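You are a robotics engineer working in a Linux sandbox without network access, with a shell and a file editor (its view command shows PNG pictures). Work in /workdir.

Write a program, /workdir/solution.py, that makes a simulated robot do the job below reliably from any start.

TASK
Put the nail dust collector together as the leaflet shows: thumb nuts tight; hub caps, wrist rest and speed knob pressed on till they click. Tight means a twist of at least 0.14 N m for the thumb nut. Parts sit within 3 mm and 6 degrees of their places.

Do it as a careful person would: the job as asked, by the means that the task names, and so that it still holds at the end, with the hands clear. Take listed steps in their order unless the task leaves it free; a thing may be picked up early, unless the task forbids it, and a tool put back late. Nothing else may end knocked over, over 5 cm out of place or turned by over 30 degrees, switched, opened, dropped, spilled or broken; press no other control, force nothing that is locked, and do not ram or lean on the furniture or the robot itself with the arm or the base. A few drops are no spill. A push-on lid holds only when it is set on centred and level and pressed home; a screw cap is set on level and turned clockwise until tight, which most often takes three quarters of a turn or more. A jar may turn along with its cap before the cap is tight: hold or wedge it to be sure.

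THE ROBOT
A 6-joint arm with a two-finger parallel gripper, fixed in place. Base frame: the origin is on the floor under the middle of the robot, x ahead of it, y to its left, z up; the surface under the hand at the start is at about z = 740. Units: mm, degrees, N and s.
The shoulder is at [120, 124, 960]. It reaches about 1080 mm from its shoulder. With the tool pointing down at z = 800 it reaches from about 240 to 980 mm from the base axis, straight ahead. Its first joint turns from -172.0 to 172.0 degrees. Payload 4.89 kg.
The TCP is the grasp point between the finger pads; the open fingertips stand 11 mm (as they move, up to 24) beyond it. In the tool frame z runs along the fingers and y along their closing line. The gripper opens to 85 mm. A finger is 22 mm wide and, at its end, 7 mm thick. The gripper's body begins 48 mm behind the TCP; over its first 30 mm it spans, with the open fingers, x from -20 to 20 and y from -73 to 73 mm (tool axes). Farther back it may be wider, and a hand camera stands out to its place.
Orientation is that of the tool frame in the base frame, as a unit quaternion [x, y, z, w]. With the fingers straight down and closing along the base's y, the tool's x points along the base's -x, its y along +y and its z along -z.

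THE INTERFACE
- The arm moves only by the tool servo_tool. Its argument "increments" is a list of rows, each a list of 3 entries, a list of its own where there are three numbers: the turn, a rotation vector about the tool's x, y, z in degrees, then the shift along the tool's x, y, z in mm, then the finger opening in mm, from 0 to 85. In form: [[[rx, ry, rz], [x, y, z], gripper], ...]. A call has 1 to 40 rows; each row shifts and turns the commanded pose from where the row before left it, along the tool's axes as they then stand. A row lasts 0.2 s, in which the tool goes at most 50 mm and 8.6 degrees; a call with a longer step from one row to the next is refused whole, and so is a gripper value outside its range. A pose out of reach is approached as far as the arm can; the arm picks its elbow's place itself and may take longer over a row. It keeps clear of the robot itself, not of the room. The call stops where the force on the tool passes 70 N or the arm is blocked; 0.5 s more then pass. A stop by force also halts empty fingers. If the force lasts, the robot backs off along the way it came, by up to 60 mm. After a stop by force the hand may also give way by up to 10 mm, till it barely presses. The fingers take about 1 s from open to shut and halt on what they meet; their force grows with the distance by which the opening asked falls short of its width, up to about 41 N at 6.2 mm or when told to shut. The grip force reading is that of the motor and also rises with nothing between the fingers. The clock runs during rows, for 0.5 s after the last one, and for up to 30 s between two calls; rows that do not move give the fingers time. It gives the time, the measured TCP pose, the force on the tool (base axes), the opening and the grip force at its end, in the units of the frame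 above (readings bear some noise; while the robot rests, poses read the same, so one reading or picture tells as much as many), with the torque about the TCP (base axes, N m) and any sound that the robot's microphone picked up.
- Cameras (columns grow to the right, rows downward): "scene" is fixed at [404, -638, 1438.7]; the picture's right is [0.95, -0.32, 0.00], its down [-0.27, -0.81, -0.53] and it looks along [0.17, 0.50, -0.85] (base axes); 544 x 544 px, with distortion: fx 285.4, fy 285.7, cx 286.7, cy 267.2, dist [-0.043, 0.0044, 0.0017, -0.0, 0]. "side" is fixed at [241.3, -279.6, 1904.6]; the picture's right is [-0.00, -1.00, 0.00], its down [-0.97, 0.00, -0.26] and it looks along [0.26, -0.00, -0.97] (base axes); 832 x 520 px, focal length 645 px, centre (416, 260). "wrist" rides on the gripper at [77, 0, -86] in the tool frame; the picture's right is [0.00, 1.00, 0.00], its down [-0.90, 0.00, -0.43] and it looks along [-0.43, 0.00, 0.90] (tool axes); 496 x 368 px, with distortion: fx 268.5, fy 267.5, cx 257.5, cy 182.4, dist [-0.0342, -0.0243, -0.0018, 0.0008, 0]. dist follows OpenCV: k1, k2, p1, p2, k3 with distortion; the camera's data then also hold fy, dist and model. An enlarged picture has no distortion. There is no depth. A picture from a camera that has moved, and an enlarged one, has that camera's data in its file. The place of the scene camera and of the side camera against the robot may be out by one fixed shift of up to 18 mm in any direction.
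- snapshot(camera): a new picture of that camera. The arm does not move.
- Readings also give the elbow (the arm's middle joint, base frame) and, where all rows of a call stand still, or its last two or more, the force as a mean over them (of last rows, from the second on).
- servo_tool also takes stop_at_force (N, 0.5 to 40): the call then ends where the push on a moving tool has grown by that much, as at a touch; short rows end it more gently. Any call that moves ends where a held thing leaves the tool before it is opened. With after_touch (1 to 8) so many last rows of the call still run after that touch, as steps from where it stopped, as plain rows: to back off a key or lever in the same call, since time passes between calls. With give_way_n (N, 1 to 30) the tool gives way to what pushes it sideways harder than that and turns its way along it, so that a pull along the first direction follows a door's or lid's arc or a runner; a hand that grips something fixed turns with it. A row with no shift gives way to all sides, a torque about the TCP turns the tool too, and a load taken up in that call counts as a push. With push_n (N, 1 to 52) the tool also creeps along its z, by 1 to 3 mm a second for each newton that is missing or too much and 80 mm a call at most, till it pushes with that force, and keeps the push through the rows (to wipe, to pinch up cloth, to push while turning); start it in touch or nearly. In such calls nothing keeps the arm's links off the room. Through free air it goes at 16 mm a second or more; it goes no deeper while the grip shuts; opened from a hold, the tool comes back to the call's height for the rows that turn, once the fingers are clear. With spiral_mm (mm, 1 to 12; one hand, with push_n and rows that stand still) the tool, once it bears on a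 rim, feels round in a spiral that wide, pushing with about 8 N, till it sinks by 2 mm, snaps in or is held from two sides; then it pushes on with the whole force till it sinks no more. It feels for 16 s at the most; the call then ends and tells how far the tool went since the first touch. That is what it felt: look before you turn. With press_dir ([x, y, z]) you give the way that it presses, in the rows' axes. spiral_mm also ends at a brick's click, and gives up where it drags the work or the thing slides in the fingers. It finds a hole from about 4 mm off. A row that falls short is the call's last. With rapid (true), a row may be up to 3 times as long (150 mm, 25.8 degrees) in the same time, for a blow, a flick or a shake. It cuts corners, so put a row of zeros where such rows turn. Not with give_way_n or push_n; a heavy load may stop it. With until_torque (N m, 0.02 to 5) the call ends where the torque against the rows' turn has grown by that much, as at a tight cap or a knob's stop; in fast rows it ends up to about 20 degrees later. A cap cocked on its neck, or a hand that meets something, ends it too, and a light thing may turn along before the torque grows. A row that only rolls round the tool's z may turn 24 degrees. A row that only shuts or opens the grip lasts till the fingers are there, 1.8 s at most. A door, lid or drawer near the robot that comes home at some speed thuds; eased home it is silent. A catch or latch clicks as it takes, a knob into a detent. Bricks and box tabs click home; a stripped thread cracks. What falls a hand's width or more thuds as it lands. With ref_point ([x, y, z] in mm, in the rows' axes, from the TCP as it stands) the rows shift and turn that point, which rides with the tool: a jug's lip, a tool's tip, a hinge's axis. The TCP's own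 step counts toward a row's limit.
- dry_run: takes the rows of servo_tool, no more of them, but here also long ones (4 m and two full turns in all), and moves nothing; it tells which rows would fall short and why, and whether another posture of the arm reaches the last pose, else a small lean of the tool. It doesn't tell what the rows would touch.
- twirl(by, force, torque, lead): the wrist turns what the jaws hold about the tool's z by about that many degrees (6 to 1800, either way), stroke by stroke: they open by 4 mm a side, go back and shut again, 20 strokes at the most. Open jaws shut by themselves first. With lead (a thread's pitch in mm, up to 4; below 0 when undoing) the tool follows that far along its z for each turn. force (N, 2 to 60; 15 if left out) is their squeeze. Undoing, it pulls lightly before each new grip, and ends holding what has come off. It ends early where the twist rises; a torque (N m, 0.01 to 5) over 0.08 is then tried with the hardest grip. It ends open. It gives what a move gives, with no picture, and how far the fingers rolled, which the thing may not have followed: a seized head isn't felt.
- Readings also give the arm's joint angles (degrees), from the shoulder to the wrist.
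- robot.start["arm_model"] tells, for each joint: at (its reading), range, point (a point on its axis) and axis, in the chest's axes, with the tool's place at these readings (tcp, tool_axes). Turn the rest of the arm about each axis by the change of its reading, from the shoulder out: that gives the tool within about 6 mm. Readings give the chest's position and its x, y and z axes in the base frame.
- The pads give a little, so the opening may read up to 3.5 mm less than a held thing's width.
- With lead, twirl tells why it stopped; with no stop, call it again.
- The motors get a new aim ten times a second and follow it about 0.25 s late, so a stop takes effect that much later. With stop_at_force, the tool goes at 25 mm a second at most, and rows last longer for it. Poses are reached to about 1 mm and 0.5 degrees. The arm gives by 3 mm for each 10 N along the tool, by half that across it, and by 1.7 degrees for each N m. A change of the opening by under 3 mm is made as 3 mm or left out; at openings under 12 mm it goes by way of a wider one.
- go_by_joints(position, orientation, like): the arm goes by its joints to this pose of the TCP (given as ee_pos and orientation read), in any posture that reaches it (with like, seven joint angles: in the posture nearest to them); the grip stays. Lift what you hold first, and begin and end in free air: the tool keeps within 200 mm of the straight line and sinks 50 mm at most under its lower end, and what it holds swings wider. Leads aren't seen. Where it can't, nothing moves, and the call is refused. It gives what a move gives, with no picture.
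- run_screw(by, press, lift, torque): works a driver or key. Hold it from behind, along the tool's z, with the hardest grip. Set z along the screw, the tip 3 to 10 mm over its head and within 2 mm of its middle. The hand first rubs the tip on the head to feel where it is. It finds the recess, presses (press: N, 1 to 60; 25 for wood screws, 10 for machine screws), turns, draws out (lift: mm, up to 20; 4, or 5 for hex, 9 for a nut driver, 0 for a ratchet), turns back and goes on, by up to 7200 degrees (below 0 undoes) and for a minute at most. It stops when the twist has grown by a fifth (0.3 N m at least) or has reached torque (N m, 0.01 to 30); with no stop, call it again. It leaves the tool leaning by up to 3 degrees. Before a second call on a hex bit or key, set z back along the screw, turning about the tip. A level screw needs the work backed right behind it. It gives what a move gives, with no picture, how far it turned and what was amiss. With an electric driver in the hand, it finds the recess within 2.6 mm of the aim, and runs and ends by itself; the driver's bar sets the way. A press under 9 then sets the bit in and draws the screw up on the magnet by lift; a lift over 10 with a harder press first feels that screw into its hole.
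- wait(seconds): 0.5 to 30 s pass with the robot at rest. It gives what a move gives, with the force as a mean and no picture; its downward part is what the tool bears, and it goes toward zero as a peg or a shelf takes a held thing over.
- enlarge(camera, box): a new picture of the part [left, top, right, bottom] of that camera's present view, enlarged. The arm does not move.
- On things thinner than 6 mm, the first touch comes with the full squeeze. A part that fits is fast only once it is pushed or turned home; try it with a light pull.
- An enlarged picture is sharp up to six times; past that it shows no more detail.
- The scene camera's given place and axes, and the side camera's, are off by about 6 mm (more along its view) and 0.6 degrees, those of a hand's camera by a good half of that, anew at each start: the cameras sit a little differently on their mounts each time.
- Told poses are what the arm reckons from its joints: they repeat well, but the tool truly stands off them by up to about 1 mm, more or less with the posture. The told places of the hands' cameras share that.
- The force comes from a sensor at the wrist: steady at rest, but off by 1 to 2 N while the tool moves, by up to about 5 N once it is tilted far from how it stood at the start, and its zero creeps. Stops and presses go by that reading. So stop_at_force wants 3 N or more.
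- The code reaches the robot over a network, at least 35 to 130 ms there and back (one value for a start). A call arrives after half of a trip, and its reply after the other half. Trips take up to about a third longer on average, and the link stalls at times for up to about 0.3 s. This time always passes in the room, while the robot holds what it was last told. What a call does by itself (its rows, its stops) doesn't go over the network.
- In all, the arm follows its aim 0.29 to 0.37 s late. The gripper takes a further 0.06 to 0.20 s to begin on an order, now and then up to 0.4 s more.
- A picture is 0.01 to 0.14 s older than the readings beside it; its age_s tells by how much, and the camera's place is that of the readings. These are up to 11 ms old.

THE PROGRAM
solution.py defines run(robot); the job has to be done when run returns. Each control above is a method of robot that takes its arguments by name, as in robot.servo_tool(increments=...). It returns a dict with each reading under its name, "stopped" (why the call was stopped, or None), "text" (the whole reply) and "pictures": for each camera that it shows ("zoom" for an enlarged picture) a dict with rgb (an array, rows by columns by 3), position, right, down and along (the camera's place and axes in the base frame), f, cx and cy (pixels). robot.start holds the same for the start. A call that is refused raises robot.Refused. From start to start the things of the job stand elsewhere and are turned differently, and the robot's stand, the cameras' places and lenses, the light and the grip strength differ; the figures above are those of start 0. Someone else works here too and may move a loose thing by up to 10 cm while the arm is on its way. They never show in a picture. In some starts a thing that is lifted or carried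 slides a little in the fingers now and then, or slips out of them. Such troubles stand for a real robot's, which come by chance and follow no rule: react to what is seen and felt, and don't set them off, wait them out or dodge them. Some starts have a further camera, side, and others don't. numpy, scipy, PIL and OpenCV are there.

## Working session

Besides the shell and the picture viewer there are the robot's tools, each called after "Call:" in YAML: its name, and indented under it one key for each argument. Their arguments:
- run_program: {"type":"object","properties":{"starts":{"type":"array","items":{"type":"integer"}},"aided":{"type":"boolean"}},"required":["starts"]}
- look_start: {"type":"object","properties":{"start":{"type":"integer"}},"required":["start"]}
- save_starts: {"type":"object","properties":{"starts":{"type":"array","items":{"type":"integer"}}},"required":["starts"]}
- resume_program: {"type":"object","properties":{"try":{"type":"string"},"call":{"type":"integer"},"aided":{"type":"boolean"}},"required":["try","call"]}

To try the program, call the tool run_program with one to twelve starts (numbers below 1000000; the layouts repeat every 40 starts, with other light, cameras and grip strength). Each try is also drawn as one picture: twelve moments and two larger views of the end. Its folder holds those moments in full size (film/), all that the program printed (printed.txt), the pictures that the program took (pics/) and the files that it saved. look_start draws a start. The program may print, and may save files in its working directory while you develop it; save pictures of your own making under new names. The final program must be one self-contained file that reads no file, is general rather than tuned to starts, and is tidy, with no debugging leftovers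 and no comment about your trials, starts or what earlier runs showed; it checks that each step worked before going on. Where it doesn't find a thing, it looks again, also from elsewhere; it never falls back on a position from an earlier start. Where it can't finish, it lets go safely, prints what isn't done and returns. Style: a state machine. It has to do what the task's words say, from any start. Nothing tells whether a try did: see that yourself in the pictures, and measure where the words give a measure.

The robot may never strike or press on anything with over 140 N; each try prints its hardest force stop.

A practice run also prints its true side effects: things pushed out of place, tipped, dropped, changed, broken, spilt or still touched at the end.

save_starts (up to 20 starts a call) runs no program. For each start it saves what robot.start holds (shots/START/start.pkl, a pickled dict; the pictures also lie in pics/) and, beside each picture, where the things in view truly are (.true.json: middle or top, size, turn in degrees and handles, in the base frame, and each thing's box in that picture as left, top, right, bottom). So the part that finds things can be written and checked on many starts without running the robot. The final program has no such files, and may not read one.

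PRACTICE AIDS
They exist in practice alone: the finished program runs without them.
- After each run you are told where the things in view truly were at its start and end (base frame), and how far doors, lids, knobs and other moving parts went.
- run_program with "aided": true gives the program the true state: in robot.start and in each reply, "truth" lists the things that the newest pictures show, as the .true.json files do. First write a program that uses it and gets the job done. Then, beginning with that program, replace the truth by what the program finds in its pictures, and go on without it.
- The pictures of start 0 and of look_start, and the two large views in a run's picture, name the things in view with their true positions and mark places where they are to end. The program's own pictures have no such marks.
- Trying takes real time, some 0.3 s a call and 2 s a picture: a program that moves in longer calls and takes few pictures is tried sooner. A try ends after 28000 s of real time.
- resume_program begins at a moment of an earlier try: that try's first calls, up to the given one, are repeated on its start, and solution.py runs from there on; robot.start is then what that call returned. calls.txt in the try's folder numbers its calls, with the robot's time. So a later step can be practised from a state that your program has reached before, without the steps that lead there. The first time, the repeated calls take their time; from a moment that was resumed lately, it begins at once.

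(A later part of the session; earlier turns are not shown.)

Call:
run_program:
  starts: [96,104,108,109,110,111,112,113,114,115,116,117]
  aided: false

```text
start 96: the program ran to its end; ended at 1684 s after 516 calls; force stops 0; side effects: none; picture: runs/039_start96/film.png
truly, at the start (base frame, mm): dust collector base middle [740.0, -392.0, 794.0], turned -95.0 degrees; fan motor middle [518.0, -364.0, 766.0], turned 147.0 degrees; fan rotor middle [536.0, -611.0, 749.0], turned -85.0 degrees; fan motor middle [576.0, -200.0, 766.0], turned -124.0 degrees; fan rotor middle [582.0, -755.0, 749.0], turned 165.0 degrees; fan duct middle [782.0, -85.0, 781.0], turned -90.0 degrees; pleated filter middle [641.0, -39.0, 751.0], turned 111.0 degrees; grille middle [745.0, -726.0, 748.0], turned 82.0 degrees; hub cap middle [805.0, -214.0, 746.0], turned 69.0 degrees; hub cap middle [570.0, -284.0, 746.0], turned 134.0 degrees; thumb nut middle [870.0, -193.0, 746.0], turned 5.0 degrees; thumb nut middle [867.0, -442.0, 746.0], turned 17.0 degrees; thumb nut middle [604.0, -552.0, 746.0], turned -4.0 degrees; thumb nut middle [599.0, -409.0, 746.0], turned -135.0 degrees; wrist rest middle [500.0, -36.0, 767.0], turned -113.0 degrees; speed knob middle [523.0, -518.0, 748.0], turned 15.0 degrees
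truly, at the end (base frame, mm): dust collector base middle [740.0, -392.0, 794.0], turned -95.0 degrees; fan motor middle [771.0, -348.0, 778.0], turned 174.0 degrees; fan rotor middle [762.0, -440.0, 787.0], turned -62.0 degrees; fan motor middle [763.0, -440.0, 778.0], turned -95.0 degrees; fan rotor middle [772.0, -348.0, 787.0], turned -165.0 degrees; fan duct middle [767.0, -394.0, 793.0], turned -95.0 degrees; pleated filter middle [767.0, -394.0, 823.0], turned 85.0 degrees; grille middle [767.0, -394.0, 843.0], turned 85.0 degrees; hub cap middle [771.0, -348.0, 803.0], turned 63.0 degrees; hub cap middle [763.0, -440.0, 803.0], turned 128.0 degrees; thumb nut middle [809.0, -288.0, 844.0], turned -38.0 degrees; thumb nut middle [725.0, -500.0, 844.0], turned -9.0 degrees; thumb nut middle [745.0, -283.0, 844.0], turned -4.0 degrees; thumb nut middle [789.0, -505.0, 844.0], turned -179.0 degrees; wrist rest middle [682.0, -361.0, 801.0], turned -95.0 degrees; speed knob middle [671.0, -474.0, 782.0], turned 18.0 degrees
carry: the fan duct slipped out of the fingers
set_down: the thumb nut slipped out of the fingers
The dust collector is put together.

start 104: the program ran to its end; ended at 1498 s after 440 calls; force stops 0; side effects: none; picture: runs/039_start104/film.png
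truly, at the start (base frame, mm): dust collector base middle [681.0, -283.0, 794.0], turned -108.0 degrees; fan motor middle [851.0, -453.0, 766.0], turned 17.0 degrees; fan rotor middle [602.0, -525.0, 749.0], turned -86.0 degrees; fan motor middle [481.0, -245.0, 766.0], turned -42.0 degrees; fan rotor middle [574.0, -679.0, 749.0], turned -129.0 degrees; fan duct middle [879.0, 35.0, 781.0], turned 178.0 degrees; pleated filter middle [670.0, 87.0, 751.0], turned 74.0 degrees; grille middle [792.0, -624.0, 748.0], turned 96.0 degrees; hub cap middle [512.0, -536.0, 746.0], turned -76.0 degrees; hub cap middle [669.0, -672.0, 746.0], turned -109.0 degrees; thumb nut middle [879.0, -238.0, 746.0], turned 69.0 degrees; thumb nut middle [868.0, -184.0, 746.0], turned 145.0 degrees; thumb nut middle [904.0, -594.0, 746.0], turned 76.0 degrees; thumb nut middle [495.0, -346.0, 746.0], turned 67.0 degrees; wrist rest middle [531.0, -12.0, 767.0], turned -81.0 degrees; speed knob middle [486.0, -440.0, 748.0], turned -164.0 degrees
truly, at the end (base frame, mm): dust collector base middle [681.0, -283.0, 794.0], turned -108.0 degrees; fan motor middle [721.0, -248.0, 778.0], turned -18.0 degrees; fan rotor middle [693.0, -336.0, 787.0], turned -59.0 degrees; fan motor middle [693.0, -335.0, 778.0], turned -18.0 degrees; fan rotor middle [721.0, -248.0, 787.0], turned -96.0 degrees; fan duct middle [707.0, -291.0, 793.0], turned 72.0 degrees; pleated filter middle [708.0, -291.0, 823.0], turned 72.0 degrees; grille middle [707.0, -292.0, 843.0], turned -108.0 degrees; hub cap middle [693.0, -335.0, 803.0], turned -49.0 degrees; hub cap middle [721.0, -248.0, 803.0], turned -87.0 degrees; thumb nut middle [771.0, -197.0, 844.0], turned -20.0 degrees; thumb nut middle [710.0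, -177.0, 844.0], turned -141.0 degrees; thumb nut middle [643.0, -385.0, 844.0], turned 162.0 degrees; thumb nut middle [704.0, -405.0, 844.0], turned -4.0 degrees; wrist rest middle [631.0, -240.0, 801.0], turned -108.0 degrees; speed knob middle [596.0, -348.0, 782.0], turned -101.0 degrees
The dust collector is put together.

start 108: the program ran to its end; ended at 1407 s after 390 calls; force stops 0; side effects: none; picture: runs/039_start108/film.png
truly, at the start (base frame, mm): dust collector base middle [623.0, -410.0, 794.0], turned -90.0 degrees; fan motor middle [454.0, -348.0, 766.0], turned -156.0 degrees; fan rotor middle [576.0, -635.0, 749.0], turned -71.0 degrees; fan motor middle [408.0, -282.0, 766.0], turned -34.0 degrees; fan rotor middle [485.0, -786.0, 749.0], turned -66.0 degrees; fan duct middle [671.0, -107.0, 781.0], turned -86.0 degrees; pleated filter middle [552.0, -161.0, 751.0], turned -89.0 degrees; grille middle [719.0, -715.0, 748.0], turned -101.0 degrees; hub cap middle [468.0, -237.0, 746.0], turned 10.0 degrees; hub cap middle [439.0, -632.0, 746.0], turned 169.0 degrees; thumb nut middle [767.0, -381.0, 746.0], turned -71.0 degrees; thumb nut middle [757.0, -205.0, 746.0], turned -7.0 degrees; thumb nut middle [791.0, -253.0, 746.0], turned -136.0 degrees; thumb nut middle [749.0, -491.0, 746.0], turned -30.0 degrees; wrist rest middle [463.0, -126.0, 767.0], turned -91.0 degrees; speed knob middle [480.0, -506.0, 748.0], turned -168.0 degrees
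truly, at the end (base frame, mm): dust collector base middle [619.0, -408.0, 794.0], turned -89.0 degrees; fan motor middle [645.0, -362.0, 778.0], turned -89.0 degrees; fan rotor middle [647.0, -454.0, 787.0], turned -63.0 degrees; fan motor middle [647.0, -454.0, 778.0], turned 1.0 degrees; fan rotor middle [644.0, -362.0, 787.0], turned -35.0 degrees; fan duct middle [646.0, -408.0, 793.0], turned -89.0 degrees; pleated filter middle [646.0, -408.0, 823.0], turned -89.0 degrees; grille middle [647.0, -408.0, 843.0], turned -89.0 degrees; hub cap middle [647.0, -454.0, 803.0], turned 17.0 degrees; hub cap middle [645.0, -362.0, 803.0], turned -157.0 degrees; thumb nut middle [676.0, -298.0, 844.0], turned -98.0 degrees; thumb nut middle [680.0, -516.0, 844.0], turned -87.0 degrees; thumb nut middle [612.0, -299.0, 844.0], turned -173.0 degrees; thumb nut middle [616.0, -517.0, 844.0], turned -76.0 degrees; wrist rest middle [557.0, -384.0, 801.0], turned -89.0 degrees; speed knob middle [560.0, -497.0, 782.0], turned -167.0 degrees
The dust collector is put together.

start 109: the program ran to its end; ended at 1551 s after 456 calls; force stops 0; side effects: none; picture: runs/039_start109/film.png
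truly, at the start (base frame, mm): dust collector base middle [672.0, -475.0, 794.0], turned -93.0 degrees; fan motor middle [527.0, -413.0, 766.0], turned -13.0 degrees; fan rotor middle [652.0, -671.0, 749.0], turned -94.0 degrees; fan motor middle [480.0, -594.0, 766.0], turned 103.0 degrees; fan rotor middle [602.0, -794.0, 749.0], turned -153.0 degrees; fan duct middle [798.0, -229.0, 781.0], turned -79.0 degrees; pleated filter middle [649.0, -212.0, 751.0], turned -102.0 degrees; grille middle [773.0, -771.0, 748.0], turned -88.0 degrees; hub cap middle [570.0, -705.0, 746.0], turned 52.0 degrees; hub cap middle [507.0, -543.0, 746.0], turned 28.0 degrees; thumb nut middle [839.0, -522.0, 746.0], turned -143.0 degrees; thumb nut middle [813.0, -381.0, 746.0], turned 31.0 degrees; thumb nut middle [506.0, -649.0, 746.0], turned 170.0 degrees; thumb nut middle [891.0, -624.0, 746.0], turned -150.0 degrees; wrist rest middle [521.0, -196.0, 767.0], turned -107.0 degrees; speed knob middle [533.0, -335.0, 748.0], turned -71.0 degrees
truly, at the end (base frame, mm): dust collector base middle [672.0, -475.0, 794.0], turned -94.0 degrees; fan motor middle [697.0, -523.0, 778.0], turned -4.0 degrees; fan rotor middle [702.0, -432.0, 787.0], turned -75.0 degrees; fan motor middle [702.0, -431.0, 778.0], turned 87.0 degrees; fan rotor middle [697.0, -523.0, 787.0], turned -142.0 degrees; fan duct middle [699.0, -477.0, 793.0], turned -94.0 degrees; pleated filter middle [699.0, -478.0, 823.0], turned -93.0 degrees; grille middle [700.0, -478.0, 843.0], turned 87.0 degrees; hub cap middle [702.0, -431.0, 803.0], turned 63.0 degrees; hub cap middle [697.0, -523.0, 803.0], turned 20.0 degrees; thumb nut middle [738.0, -370.0, 844.0], turned 167.0 degrees; thumb nut middle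 [661.0, -584.0, 844.0], turned 85.0 degrees; thumb nut middle [674.0, -366.0, 844.0], turned -79.0 degrees; thumb nut middle [725.0, -588.0, 844.0], turned 132.0 degrees; wrist rest middle [613.0, -447.0, 801.0], turned -94.0 degrees; speed knob middle [606.0, -559.0, 782.0], turned -101.0 degrees
The dust collector is put together.

start 110: the program ran to its end; ended at 1550 s after 486 calls; force stops 0; side effects: none; picture: runs/039_start110/film.png
truly, at the start (base frame, mm): dust collector base middle [682.0, -263.0, 794.0], turned -178.0 degrees; fan motor middle [447.0, -393.0, 766.0], turned 101.0 degrees; fan rotor middle [549.0, -511.0, 749.0], turned -29.0 degrees; fan motor middle [657.0, -485.0, 766.0], turned -79.0 degrees; fan rotor middle [627.0, -730.0, 749.0], turned 44.0 degrees; fan duct middle [736.0, -26.0, 781.0], turned -97.0 degrees; pleated filter middle [602.0, -45.0, 751.0], turned -90.0 degrees; grille middle [862.0, -647.0, 748.0], turned -158.0 degrees; hub cap middle [495.0, -230.0, 746.0], turned 57.0 degrees; hub cap middle [822.0, -423.0, 746.0], turned 85.0 degrees; thumb nut middle [843.0, -217.0, 746.0], turned 136.0 degrees; thumb nut middle [840.0, -268.0, 746.0], turned -165.0 degrees; thumb nut middle [827.0, -508.0, 746.0], turned 3.0 degrees; thumb nut middle [774.0, -489.0, 746.0], turned -150.0 degrees; wrist rest middle [482.0, -24.0, 767.0], turned -118.0 degrees; speed knob middle [760.0, -389.0, 748.0], turned -38.0 degrees
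truly, at the end (base frame, mm): dust collector base middle [682.0, -263.0, 794.0], turned -178.0 degrees; fan motor middle [638.0, -292.0, 778.0], turned 92.0 degrees; fan rotor middle [637.0, -292.0, 787.0], turned -3.0 degrees; fan motor middle [729.0, -288.0, 778.0], turned -88.0 degrees; fan rotor middle [729.0, -288.0, 787.0], turned 70.0 degrees; fan duct middle [683.0, -290.0, 793.0], turned -178.0 degrees; pleated filter middle [683.0, -291.0, 823.0], turned 2.0 degrees; grille middle [684.0, -290.0, 843.0], turned -178.0 degrees; hub cap middle [638.0, -292.0, 803.0], turned 59.0 degrees; hub cap middle [729.0, -288.0, 803.0], turned 85.0 degrees; thumb nut middle [791.0, -254.0, 844.0], turned 112.0 degrees; thumb nut middle [575.0, -326.0, 844.0], turned 107.0 degrees; thumb nut middle [573.0, -262.0, 844.0], turned -31.0 degrees; thumb nut middle [793.0, -318.0, 844.0], turned -165.0 degrees; wrist rest middle [705.0, -201.0, 801.0], turned -178.0 degrees; speed knob middle [592.0, -205.0, 782.0], turned -41.0 degrees
pick: the fingers didn't close on the fan motor
carry: the filter slipped out of the fingers
The dust collector is put together.

start 111: the program ran to its end; ended at 1369 s after 385 calls; force stops 0; side effects: none; picture: runs/039_start111/film.png
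truly, at the start (base frame, mm): dust collector base middle [576.0, -421.0, 794.0], turned -177.0 degrees; fan motor middle [507.0, -251.0, 766.0], turned -33.0 degrees; fan rotor middle [497.0, -595.0, 749.0], turned -80.0 degrees; fan motor middle [324.0, -145.0, 766.0], turned -26.0 degrees; fan rotor middle [421.0, -747.0, 749.0], turned -135.0 degrees; fan duct middle [632.0, -85.0, 781.0], turned -90.0 degrees; pleated filter middle [509.0, -79.0, 751.0], turned -92.0 degrees; grille middle [650.0, -686.0, 748.0], turned -81.0 degrees; hub cap middle [590.0, -262.0, 746.0], turned -77.0 degrees; hub cap middle [351.0, -280.0, 746.0], turned 173.0 degrees; thumb nut middle [726.0, -85.0, 746.0], turned 106.0 degrees; thumb nut middle [693.0, -262.0, 746.0], turned 113.0 degrees; thumb nut middle [733.0, -367.0, 746.0], turned 171.0 degrees; thumb nut middle [381.0, -524.0, 746.0], turned 35.0 degrees; wrist rest middle [402.0, -158.0, 767.0], turned -87.0 degrees; speed knob middle [412.0, -578.0, 748.0], turned 144.0 degrees
truly, at the end (base frame, mm): dust collector base middle [577.0, -422.0, 794.0], turned -177.0 degrees; fan motor middle [623.0, -446.0, 778.0], turned 3.0 degrees; fan rotor middle [532.0, -452.0, 787.0], turned -68.0 degrees; fan motor middle [532.0, -451.0, 778.0], turned 3.0 degrees; fan rotor middle [624.0, -446.0, 787.0], turned -96.0 degrees; fan duct middle [578.0, -449.0, 793.0], turned 3.0 degrees; pleated filter middle [578.0, -450.0, 823.0], turned -177.0 degrees; grille middle [579.0, -449.0, 843.0], turned 3.0 degrees; hub cap middle [623.0, -446.0, 803.0], turned -89.0 degrees; hub cap middle [532.0, -451.0, 803.0], turned 172.0 degrees; thumb nut middle [685.0, -411.0, 844.0], turned 157.0 degrees; thumb nut middle [688.0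, -475.0, 844.0], turned -180.0 degrees; thumb nut middle [467.0, -423.0, 844.0], turned -141.0 degrees; thumb nut middle [471.0, -486.0, 844.0], turned 115.0 degrees; wrist rest middle [598.0, -359.0, 801.0], turned 3.0 degrees; speed knob middle [485.0, -365.0, 782.0], turned 133.0 degrees
The dust collector is put together.

start 112: the program ran to its end; ended at 1371 s after 371 calls; force stops 0; side effects: none; picture: runs/039_start112/film.png
truly, at the start (base frame, mm): dust collector base middle [557.0, -323.0, 794.0], turned -85.0 degrees; fan motor middle [408.0, -193.0, 766.0], turned -124.0 degrees; fan rotor middle [528.0, -564.0, 749.0], turned -1.0 degrees; fan motor middle [418.0, -425.0, 766.0], turned 34.0 degrees; fan rotor middle [501.0, -675.0, 749.0], turned -158.0 degrees; fan duct middle [778.0, 17.0, 781.0], turned 13.0 degrees; pleated filter middle [565.0, -36.0, 751.0], turned -85.0 degrees; grille middle [689.0, -590.0, 748.0], turned -91.0 degrees; hub cap middle [699.0, -380.0, 746.0], turned 70.0 degrees; hub cap middle [395.0, -539.0, 746.0], turned -132.0 degrees; thumb nut middle [680.0, -99.0, 746.0], turned -82.0 degrees; thumb nut middle [711.0, -288.0, 746.0], turned 19.0 degrees; thumb nut middle [686.0, -144.0, 746.0], turned 180.0 degrees; thumb nut middle [797.0, -533.0, 746.0], turned -65.0 degrees; wrist rest middle [398.0, -56.0, 767.0], turned -91.0 degrees; speed knob middle [463.0, -484.0, 748.0], turned -179.0 degrees
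truly, at the end (base frame, mm): dust collector base middle [559.0, -323.0, 794.0], turned -85.0 degrees; fan motor middle [589.0, -366.0, 778.0], turned -85.0 degrees; fan rotor middle [589.0, -366.0, 787.0], turned 6.0 degrees; fan motor middle [582.0, -275.0, 778.0], turned 95.0 degrees; fan rotor middle [582.0, -275.0, 787.0], turned -133.0 degrees; fan duct middle [586.0, -320.0, 793.0], turned -85.0 degrees; pleated filter middle [585.0, -320.0, 823.0], turned -85.0 degrees; grille middle [585.0, -320.0, 843.0], turned -85.0 degrees; hub cap middle [582.0, -275.0, 803.0], turned 73.0 degrees; hub cap middle [589.0, -366.0, 803.0], turned -111.0 degrees; thumb nut middle [627.0, -426.0, 844.0], turned -165.0 degrees; thumb nut middle [609.0, -209.0, 844.0], turned -13.0 degrees; thumb nut middle [545.0, -214.0, 844.0], turned 136.0 degrees; thumb nut middle [563.0, -432.0, 844.0], turned -103.0 degrees; wrist rest middle [496.0, -303.0, 801.0], turned -85.0 degrees; speed knob middle [505.0, -415.0, 782.0], turned 133.0 degrees
The dust collector is put together.

start 113: the program ran to its end; ended at 1404 s after 382 calls; force stops 0; side effects: none; picture: runs/039_start113/film.png
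truly, at the start (base frame, mm): dust collector base middle [510.0, -386.0, 794.0], turned -90.0 degrees; fan motor middle [499.0, -183.0, 766.0], turned -48.0 degrees; fan rotor middle [493.0, -604.0, 749.0], turned -91.0 degrees; fan motor middle [363.0, -518.0, 766.0], turned 43.0 degrees; fan rotor middle [437.0, -739.0, 749.0], turned 36.0 degrees; fan duct middle [731.0, -37.0, 781.0], turned 6.0 degrees; pleated filter middle [510.0, -22.0, 751.0], turned -77.0 degrees; grille middle [628.0, -652.0, 748.0], turned -88.0 degrees; hub cap middle [613.0, -225.0, 746.0], turned 119.0 degrees; hub cap middle [448.0, -207.0, 746.0], turned 178.0 degrees; thumb nut middle [728.0, -600.0, 746.0], turned -18.0 degrees; thumb nut middle [729.0, -173.0, 746.0], turned -60.0 degrees; thumb nut middle [647.0, -299.0, 746.0], turned -17.0 degrees; thumb nut middle [532.0, -743.0, 746.0], turned 50.0 degrees; wrist rest middle [402.0, -79.0, 767.0], turned -89.0 degrees; speed knob middle [365.0, -613.0, 748.0], turned 0.0 degrees
truly, at the end (base frame, mm): dust collector base middle [510.0, -386.0, 794.0], turned -90.0 degrees; fan motor middle [537.0, -431.0, 778.0], turned 0.0 degrees; fan rotor middle [537.0, -431.0, 787.0], turned -87.0 degrees; fan motor middle [536.0, -339.0, 778.0], turned 90.0 degrees; fan rotor middle [536.0, -339.0, 787.0], turned 56.0 degrees; fan duct middle [537.0, -385.0, 793.0], turned -90.0 degrees; pleated filter middle [536.0, -385.0, 823.0], turned -89.0 degrees; grille middle [537.0, -384.0, 843.0], turned -89.0 degrees; hub cap middle [536.0, -339.0, 803.0], turned 103.0 degrees; hub cap middle [537.0, -431.0, 803.0], turned 160.0 degrees; thumb nut middle [506.0, -495.0, 844.0], turned -73.0 degrees; thumb nut middle [504.0,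 -277.0, 844.0], turned -111.0 degrees; thumb nut middle [570.0, -494.0, 844.0], turned -86.0 degrees; thumb nut middle [568.0, -276.0, 844.0], turned 40.0 degrees; wrist rest middle [449.0, -361.0, 801.0], turned -90.0 degrees; speed knob middle [449.0, -474.0, 782.0], turned 53.0 degrees
The dust collector is put together.

start 114: the program ran to its end; ended at 1450 s after 412 calls; force stops 0; side effects: none; picture: runs/039_start114/film.png
truly, at the start (base frame, mm): dust collector base middle [644.0, -376.0, 794.0], turned -98.0 degrees; fan motor middle [457.0, -272.0, 766.0], turned -76.0 degrees; fan rotor middle [468.0, -663.0, 749.0], turned -23.0 degrees; fan motor middle [429.0, -476.0, 766.0], turned -106.0 degrees; fan rotor middle [470.0, -770.0, 749.0], turned 177.0 degrees; fan duct middle [684.0, -63.0, 781.0], turned -96.0 degrees; pleated filter middle [533.0, -130.0, 751.0], turned -81.0 degrees; grille middle [687.0, -680.0, 748.0], turned -92.0 degrees; hub cap middle [498.0, -443.0, 746.0], turned -86.0 degrees; hub cap middle [457.0, -580.0, 746.0], turned 162.0 degrees; thumb nut middle [789.0, -287.0, 746.0], turned 67.0 degrees; thumb nut middle [788.0, -468.0, 746.0], turned -110.0 degrees; thumb nut middle [437.0, -531.0, 746.0], turned 175.0 degrees; thumb nut middle [802.0, -624.0, 746.0], turned -30.0 degrees; wrist rest middle [418.0, -122.0, 767.0], turned 94.0 degrees; speed knob middle [476.0, -394.0, 748.0], turned -113.0 degrees
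truly, at the end (base frame, mm): dust collector base middle [644.0, -376.0, 794.0], turned -98.0 degrees; fan motor middle [664.0, -426.0, 778.0], turned -98.0 degrees; fan rotor middle [664.0, -425.0, 787.0], turned 8.0 degrees; fan motor middle [677.0, -334.0, 778.0], turned -99.0 degrees; fan rotor middle [677.0, -334.0, 787.0], turned -154.0 degrees; fan duct middle [671.0, -380.0, 793.0], turned -98.0 degrees; pleated filter middle [671.0, -379.0, 823.0], turned -98.0 degrees; grille middle [671.0, -380.0, 843.0], turned -98.0 degrees; hub cap middle [664.0, -426.0, 803.0], turned -64.0 degrees; hub cap middle [677.0, -334.0, 803.0], turned -179.0 degrees; thumb nut middle [655.0, -268.0, 844.0], turned 32.0 degrees; thumb nut middle [718.0, -277.0, 844.0], turned -133.0 degrees; thumb nut middle [687.0, -493.0, 844.0], turned 137.0 degrees; thumb nut middle [624.0, -483.0, 844.0], turned -61.0 degrees; wrist rest middle [587.0, -343.0, 801.0], turned 82.0 degrees; speed knob middle [571.0, -454.0, 782.0], turned 174.0 degrees
pick: the fingers didn't close on the thumb nut
The dust collector is put together.

start 115: the program ran to its end; ended at 1464 s after 419 calls; force stops 0; side effects: none; picture: runs/039_start115/film.png
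truly, at the start (base frame, mm): dust collector base middle [594.0, -438.0, 794.0], turned 90.0 degrees; fan motor middle [380.0, -272.0, 766.0], turned 10.0 degrees; fan rotor middle [557.0, -647.0, 749.0], turned -101.0 degrees; fan motor middle [401.0, -491.0, 766.0], turned 87.0 degrees; fan rotor middle [498.0, -806.0, 749.0], turned 8.0 degrees; fan duct middle [727.0, -149.0, 781.0], turned -110.0 degrees; pleated filter middle [562.0, -114.0, 751.0], turned -98.0 degrees; grille middle [687.0, -746.0, 748.0], turned -89.0 degrees; hub cap middle [384.0, -546.0, 746.0], turned -29.0 degrees; hub cap middle [419.0, -649.0, 746.0], turned -6.0 degrees; thumb nut middle [457.0, -242.0, 746.0], turned 102.0 degrees; thumb nut middle [749.0, -575.0, 746.0], turned 137.0 degrees; thumb nut middle [535.0, -255.0, 746.0], turned 22.0 degrees; thumb nut middle [764.0, -364.0, 746.0], turned 14.0 degrees; wrist rest middle [430.0, -105.0, 767.0], turned 94.0 degrees; speed knob middle [749.0, -474.0, 748.0], turned -32.0 degrees
truly, at the end (base frame, mm): dust collector base middle [592.0, -437.0, 794.0], turned 90.0 degrees; fan motor middle [565.0, -392.0, 778.0], turned 90.0 degrees; fan rotor middle [565.0, -392.0, 787.0], turned -86.0 degrees; fan motor middle [565.0, -484.0, 778.0], turned 90.0 degrees; fan rotor middle [565.0, -484.0, 787.0], turned 17.0 degrees; fan duct middle [565.0, -438.0, 793.0], turned -90.0 degrees; pleated filter middle [566.0, -438.0, 823.0], turned -90.0 degrees; grille middle [564.0, -437.0, 843.0], turned -90.0 degrees; hub cap middle [565.0, -392.0, 803.0], turned -11.0 degrees; hub cap middle [565.0, -484.0, 803.0], turned 5.0 degrees; thumb nut middle [533.0, -328.0, 844.0], turned 46.0 degrees; thumb nut middle [597.0,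 -328.0, 844.0], turned 109.0 degrees; thumb nut middle [597.0, -546.0, 844.0], turned -38.0 degrees; thumb nut middle [533.0, -546.0, 844.0], turned -51.0 degrees; wrist rest middle [653.0, -462.0, 801.0], turned 90.0 degrees; speed knob middle [653.0, -349.0, 782.0], turned -77.0 degrees
carry: the grille slipped out of the fingers
The dust collector is put together.

start 116: the program ran to its end; ended at 1773 s after 602 calls; force stops 0; side effects: none; picture: runs/039_start116/film.png
truly, at the start (base frame, mm): dust collector base middle [704.0, -310.0, 794.0], turned -90.0 degrees; fan motor middle [505.0, -265.0, 766.0], turned -26.0 degrees; fan rotor middle [619.0, -542.0, 749.0], turned -67.0 degrees; fan motor middle [579.0, -433.0, 766.0], turned 88.0 degrees; fan rotor middle [645.0, -694.0, 749.0], turned 8.0 degrees; fan duct middle [779.0, -31.0, 781.0], turned -82.0 degrees; pleated filter middle [642.0, -57.0, 751.0], turned -85.0 degrees; grille middle [908.0, -642.0, 748.0], turned 165.0 degrees; hub cap middle [861.0, -333.0, 746.0], turned -37.0 degrees; hub cap middle [522.0, -487.0, 746.0], turned 135.0 degrees; thumb nut middle [877.0, -181.0, 746.0], turned -169.0 degrees; thumb nut middle [574.0, -382.0, 746.0], turned -10.0 degrees; thumb nut middle [843.0, -403.0, 746.0], turned -157.0 degrees; thumb nut middle [775.0, -472.0, 746.0], turned -22.0 degrees; wrist rest middle [524.0, -102.0, 767.0], turned 110.0 degrees; speed knob middle [748.0, -547.0, 748.0], turned -109.0 degrees
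truly, at the end (base frame, mm): dust collector base middle [704.0, -310.0, 794.0], turned -90.0 degrees; fan motor middle [731.0, -356.0, 778.0], turned 0.0 degrees; fan rotor middle [731.0, -356.0, 787.0], turned -50.0 degrees; fan motor middle [731.0, -264.0, 778.0], turned 90.0 degrees; fan rotor middle [731.0, -264.0, 787.0], turned 31.0 degrees; fan duct middle [731.0, -310.0, 793.0], turned -90.0 degrees; pleated filter middle [731.0, -309.0, 823.0], turned -90.0 degrees; grille middle [731.0, -310.0, 843.0], turned -90.0 degrees; hub cap middle [731.0, -264.0, 803.0], turned -37.0 degrees; hub cap middle [731.0, -356.0, 803.0], turned 149.0 degrees; thumb nut middle [763.0, -201.0, 844.0], turned 154.0 degrees; thumb nut middle [763.0, -419.0, 844.0], turned -49.0 degrees; thumb nut middle [699.0, -419.0, 844.0], turned 102.0 degrees; thumb nut middle [699.0, -201.0, 844.0], turned -61.0 degrees; wrist rest middle [643.0, -285.0, 801.0], turned 90.0 degrees; speed knob middle [643.0, -398.0, 782.0], turned 174.0 degrees
carry: the fan rotor slipped out of the fingers
pick: the fingers didn't close on the thumb nut
carry: the thumb nut slipped out of the fingers
carry: the speed knob slipped out of the fingers
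The dust collector is put together.

start 117: the program ran to its end; ended at 1428 s after 393 calls; force stops 0; side effects: none; picture: runs/039_start117/film.png
truly, at the start (base frame, mm): dust collector base middle [589.0, -376.0, 794.0], turned -87.0 degrees; fan motor middle [387.0, -39.0, 766.0], turned 82.0 degrees; fan rotor middle [603.0, -564.0, 749.0], turned -82.0 degrees; fan motor middle [410.0, -283.0, 766.0], turned -14.0 degrees; fan rotor middle [491.0, -741.0, 749.0], turned -4.0 degrees; fan duct middle [725.0, -124.0, 781.0], turned -87.0 degrees; pleated filter middle [595.0, -98.0, 751.0], turned 97.0 degrees; grille middle [747.0, -701.0, 748.0], turned -14.0 degrees; hub cap middle [466.0, -596.0, 746.0], turned -92.0 degrees; hub cap middle [395.0, -475.0, 746.0], turned -95.0 degrees; thumb nut middle [393.0, -340.0, 746.0], turned -4.0 degrees; thumb nut middle [723.0, -284.0, 746.0], turned 172.0 degrees; thumb nut middle [708.0, -580.0, 746.0], turned -37.0 degrees; thumb nut middle [441.0, -526.0, 746.0], turned -113.0 degrees; wrist rest middle [463.0, -133.0, 767.0], turned -78.0 degrees; speed knob middle [747.0, -517.0, 748.0], turned 111.0 degrees
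truly, at the end (base frame, mm): dust collector base middle [589.0, -375.0, 794.0], turned -87.0 degrees; fan motor middle [618.0, -420.0, 778.0], turned 93.0 degrees; fan rotor middle [618.0, -420.0, 787.0], turned -69.0 degrees; fan motor middle [613.0, -328.0, 778.0], turned 3.0 degrees; fan rotor middle [614.0, -329.0, 787.0], turned 8.0 degrees; fan duct middle [616.0, -374.0, 793.0], turned -87.0 degrees; pleated filter middle [615.0, -374.0, 823.0], turned 93.0 degrees; grille middle [617.0, -374.0, 843.0], turned 93.0 degrees; hub cap middle [613.0, -328.0, 803.0], turned -74.0 degrees; hub cap middle [618.0, -420.0, 803.0], turned -80.0 degrees; thumb nut middle [654.0, -481.0, 844.0], turned -47.0 degrees; thumb nut middle [642.0, -263.0, 844.0], turned 137.0 degrees; thumb nut middle [590.0, -485.0, 844.0], turned -64.0 degrees; thumb nut middle [578.0, -267.0, 844.0], turned -164.0 degrees; wrist rest middle [527.0, -354.0, 801.0], turned -87.0 degrees; speed knob middle [533.0, -467.0, 782.0], turned 110.0 degrees
The dust collector is put together.
```

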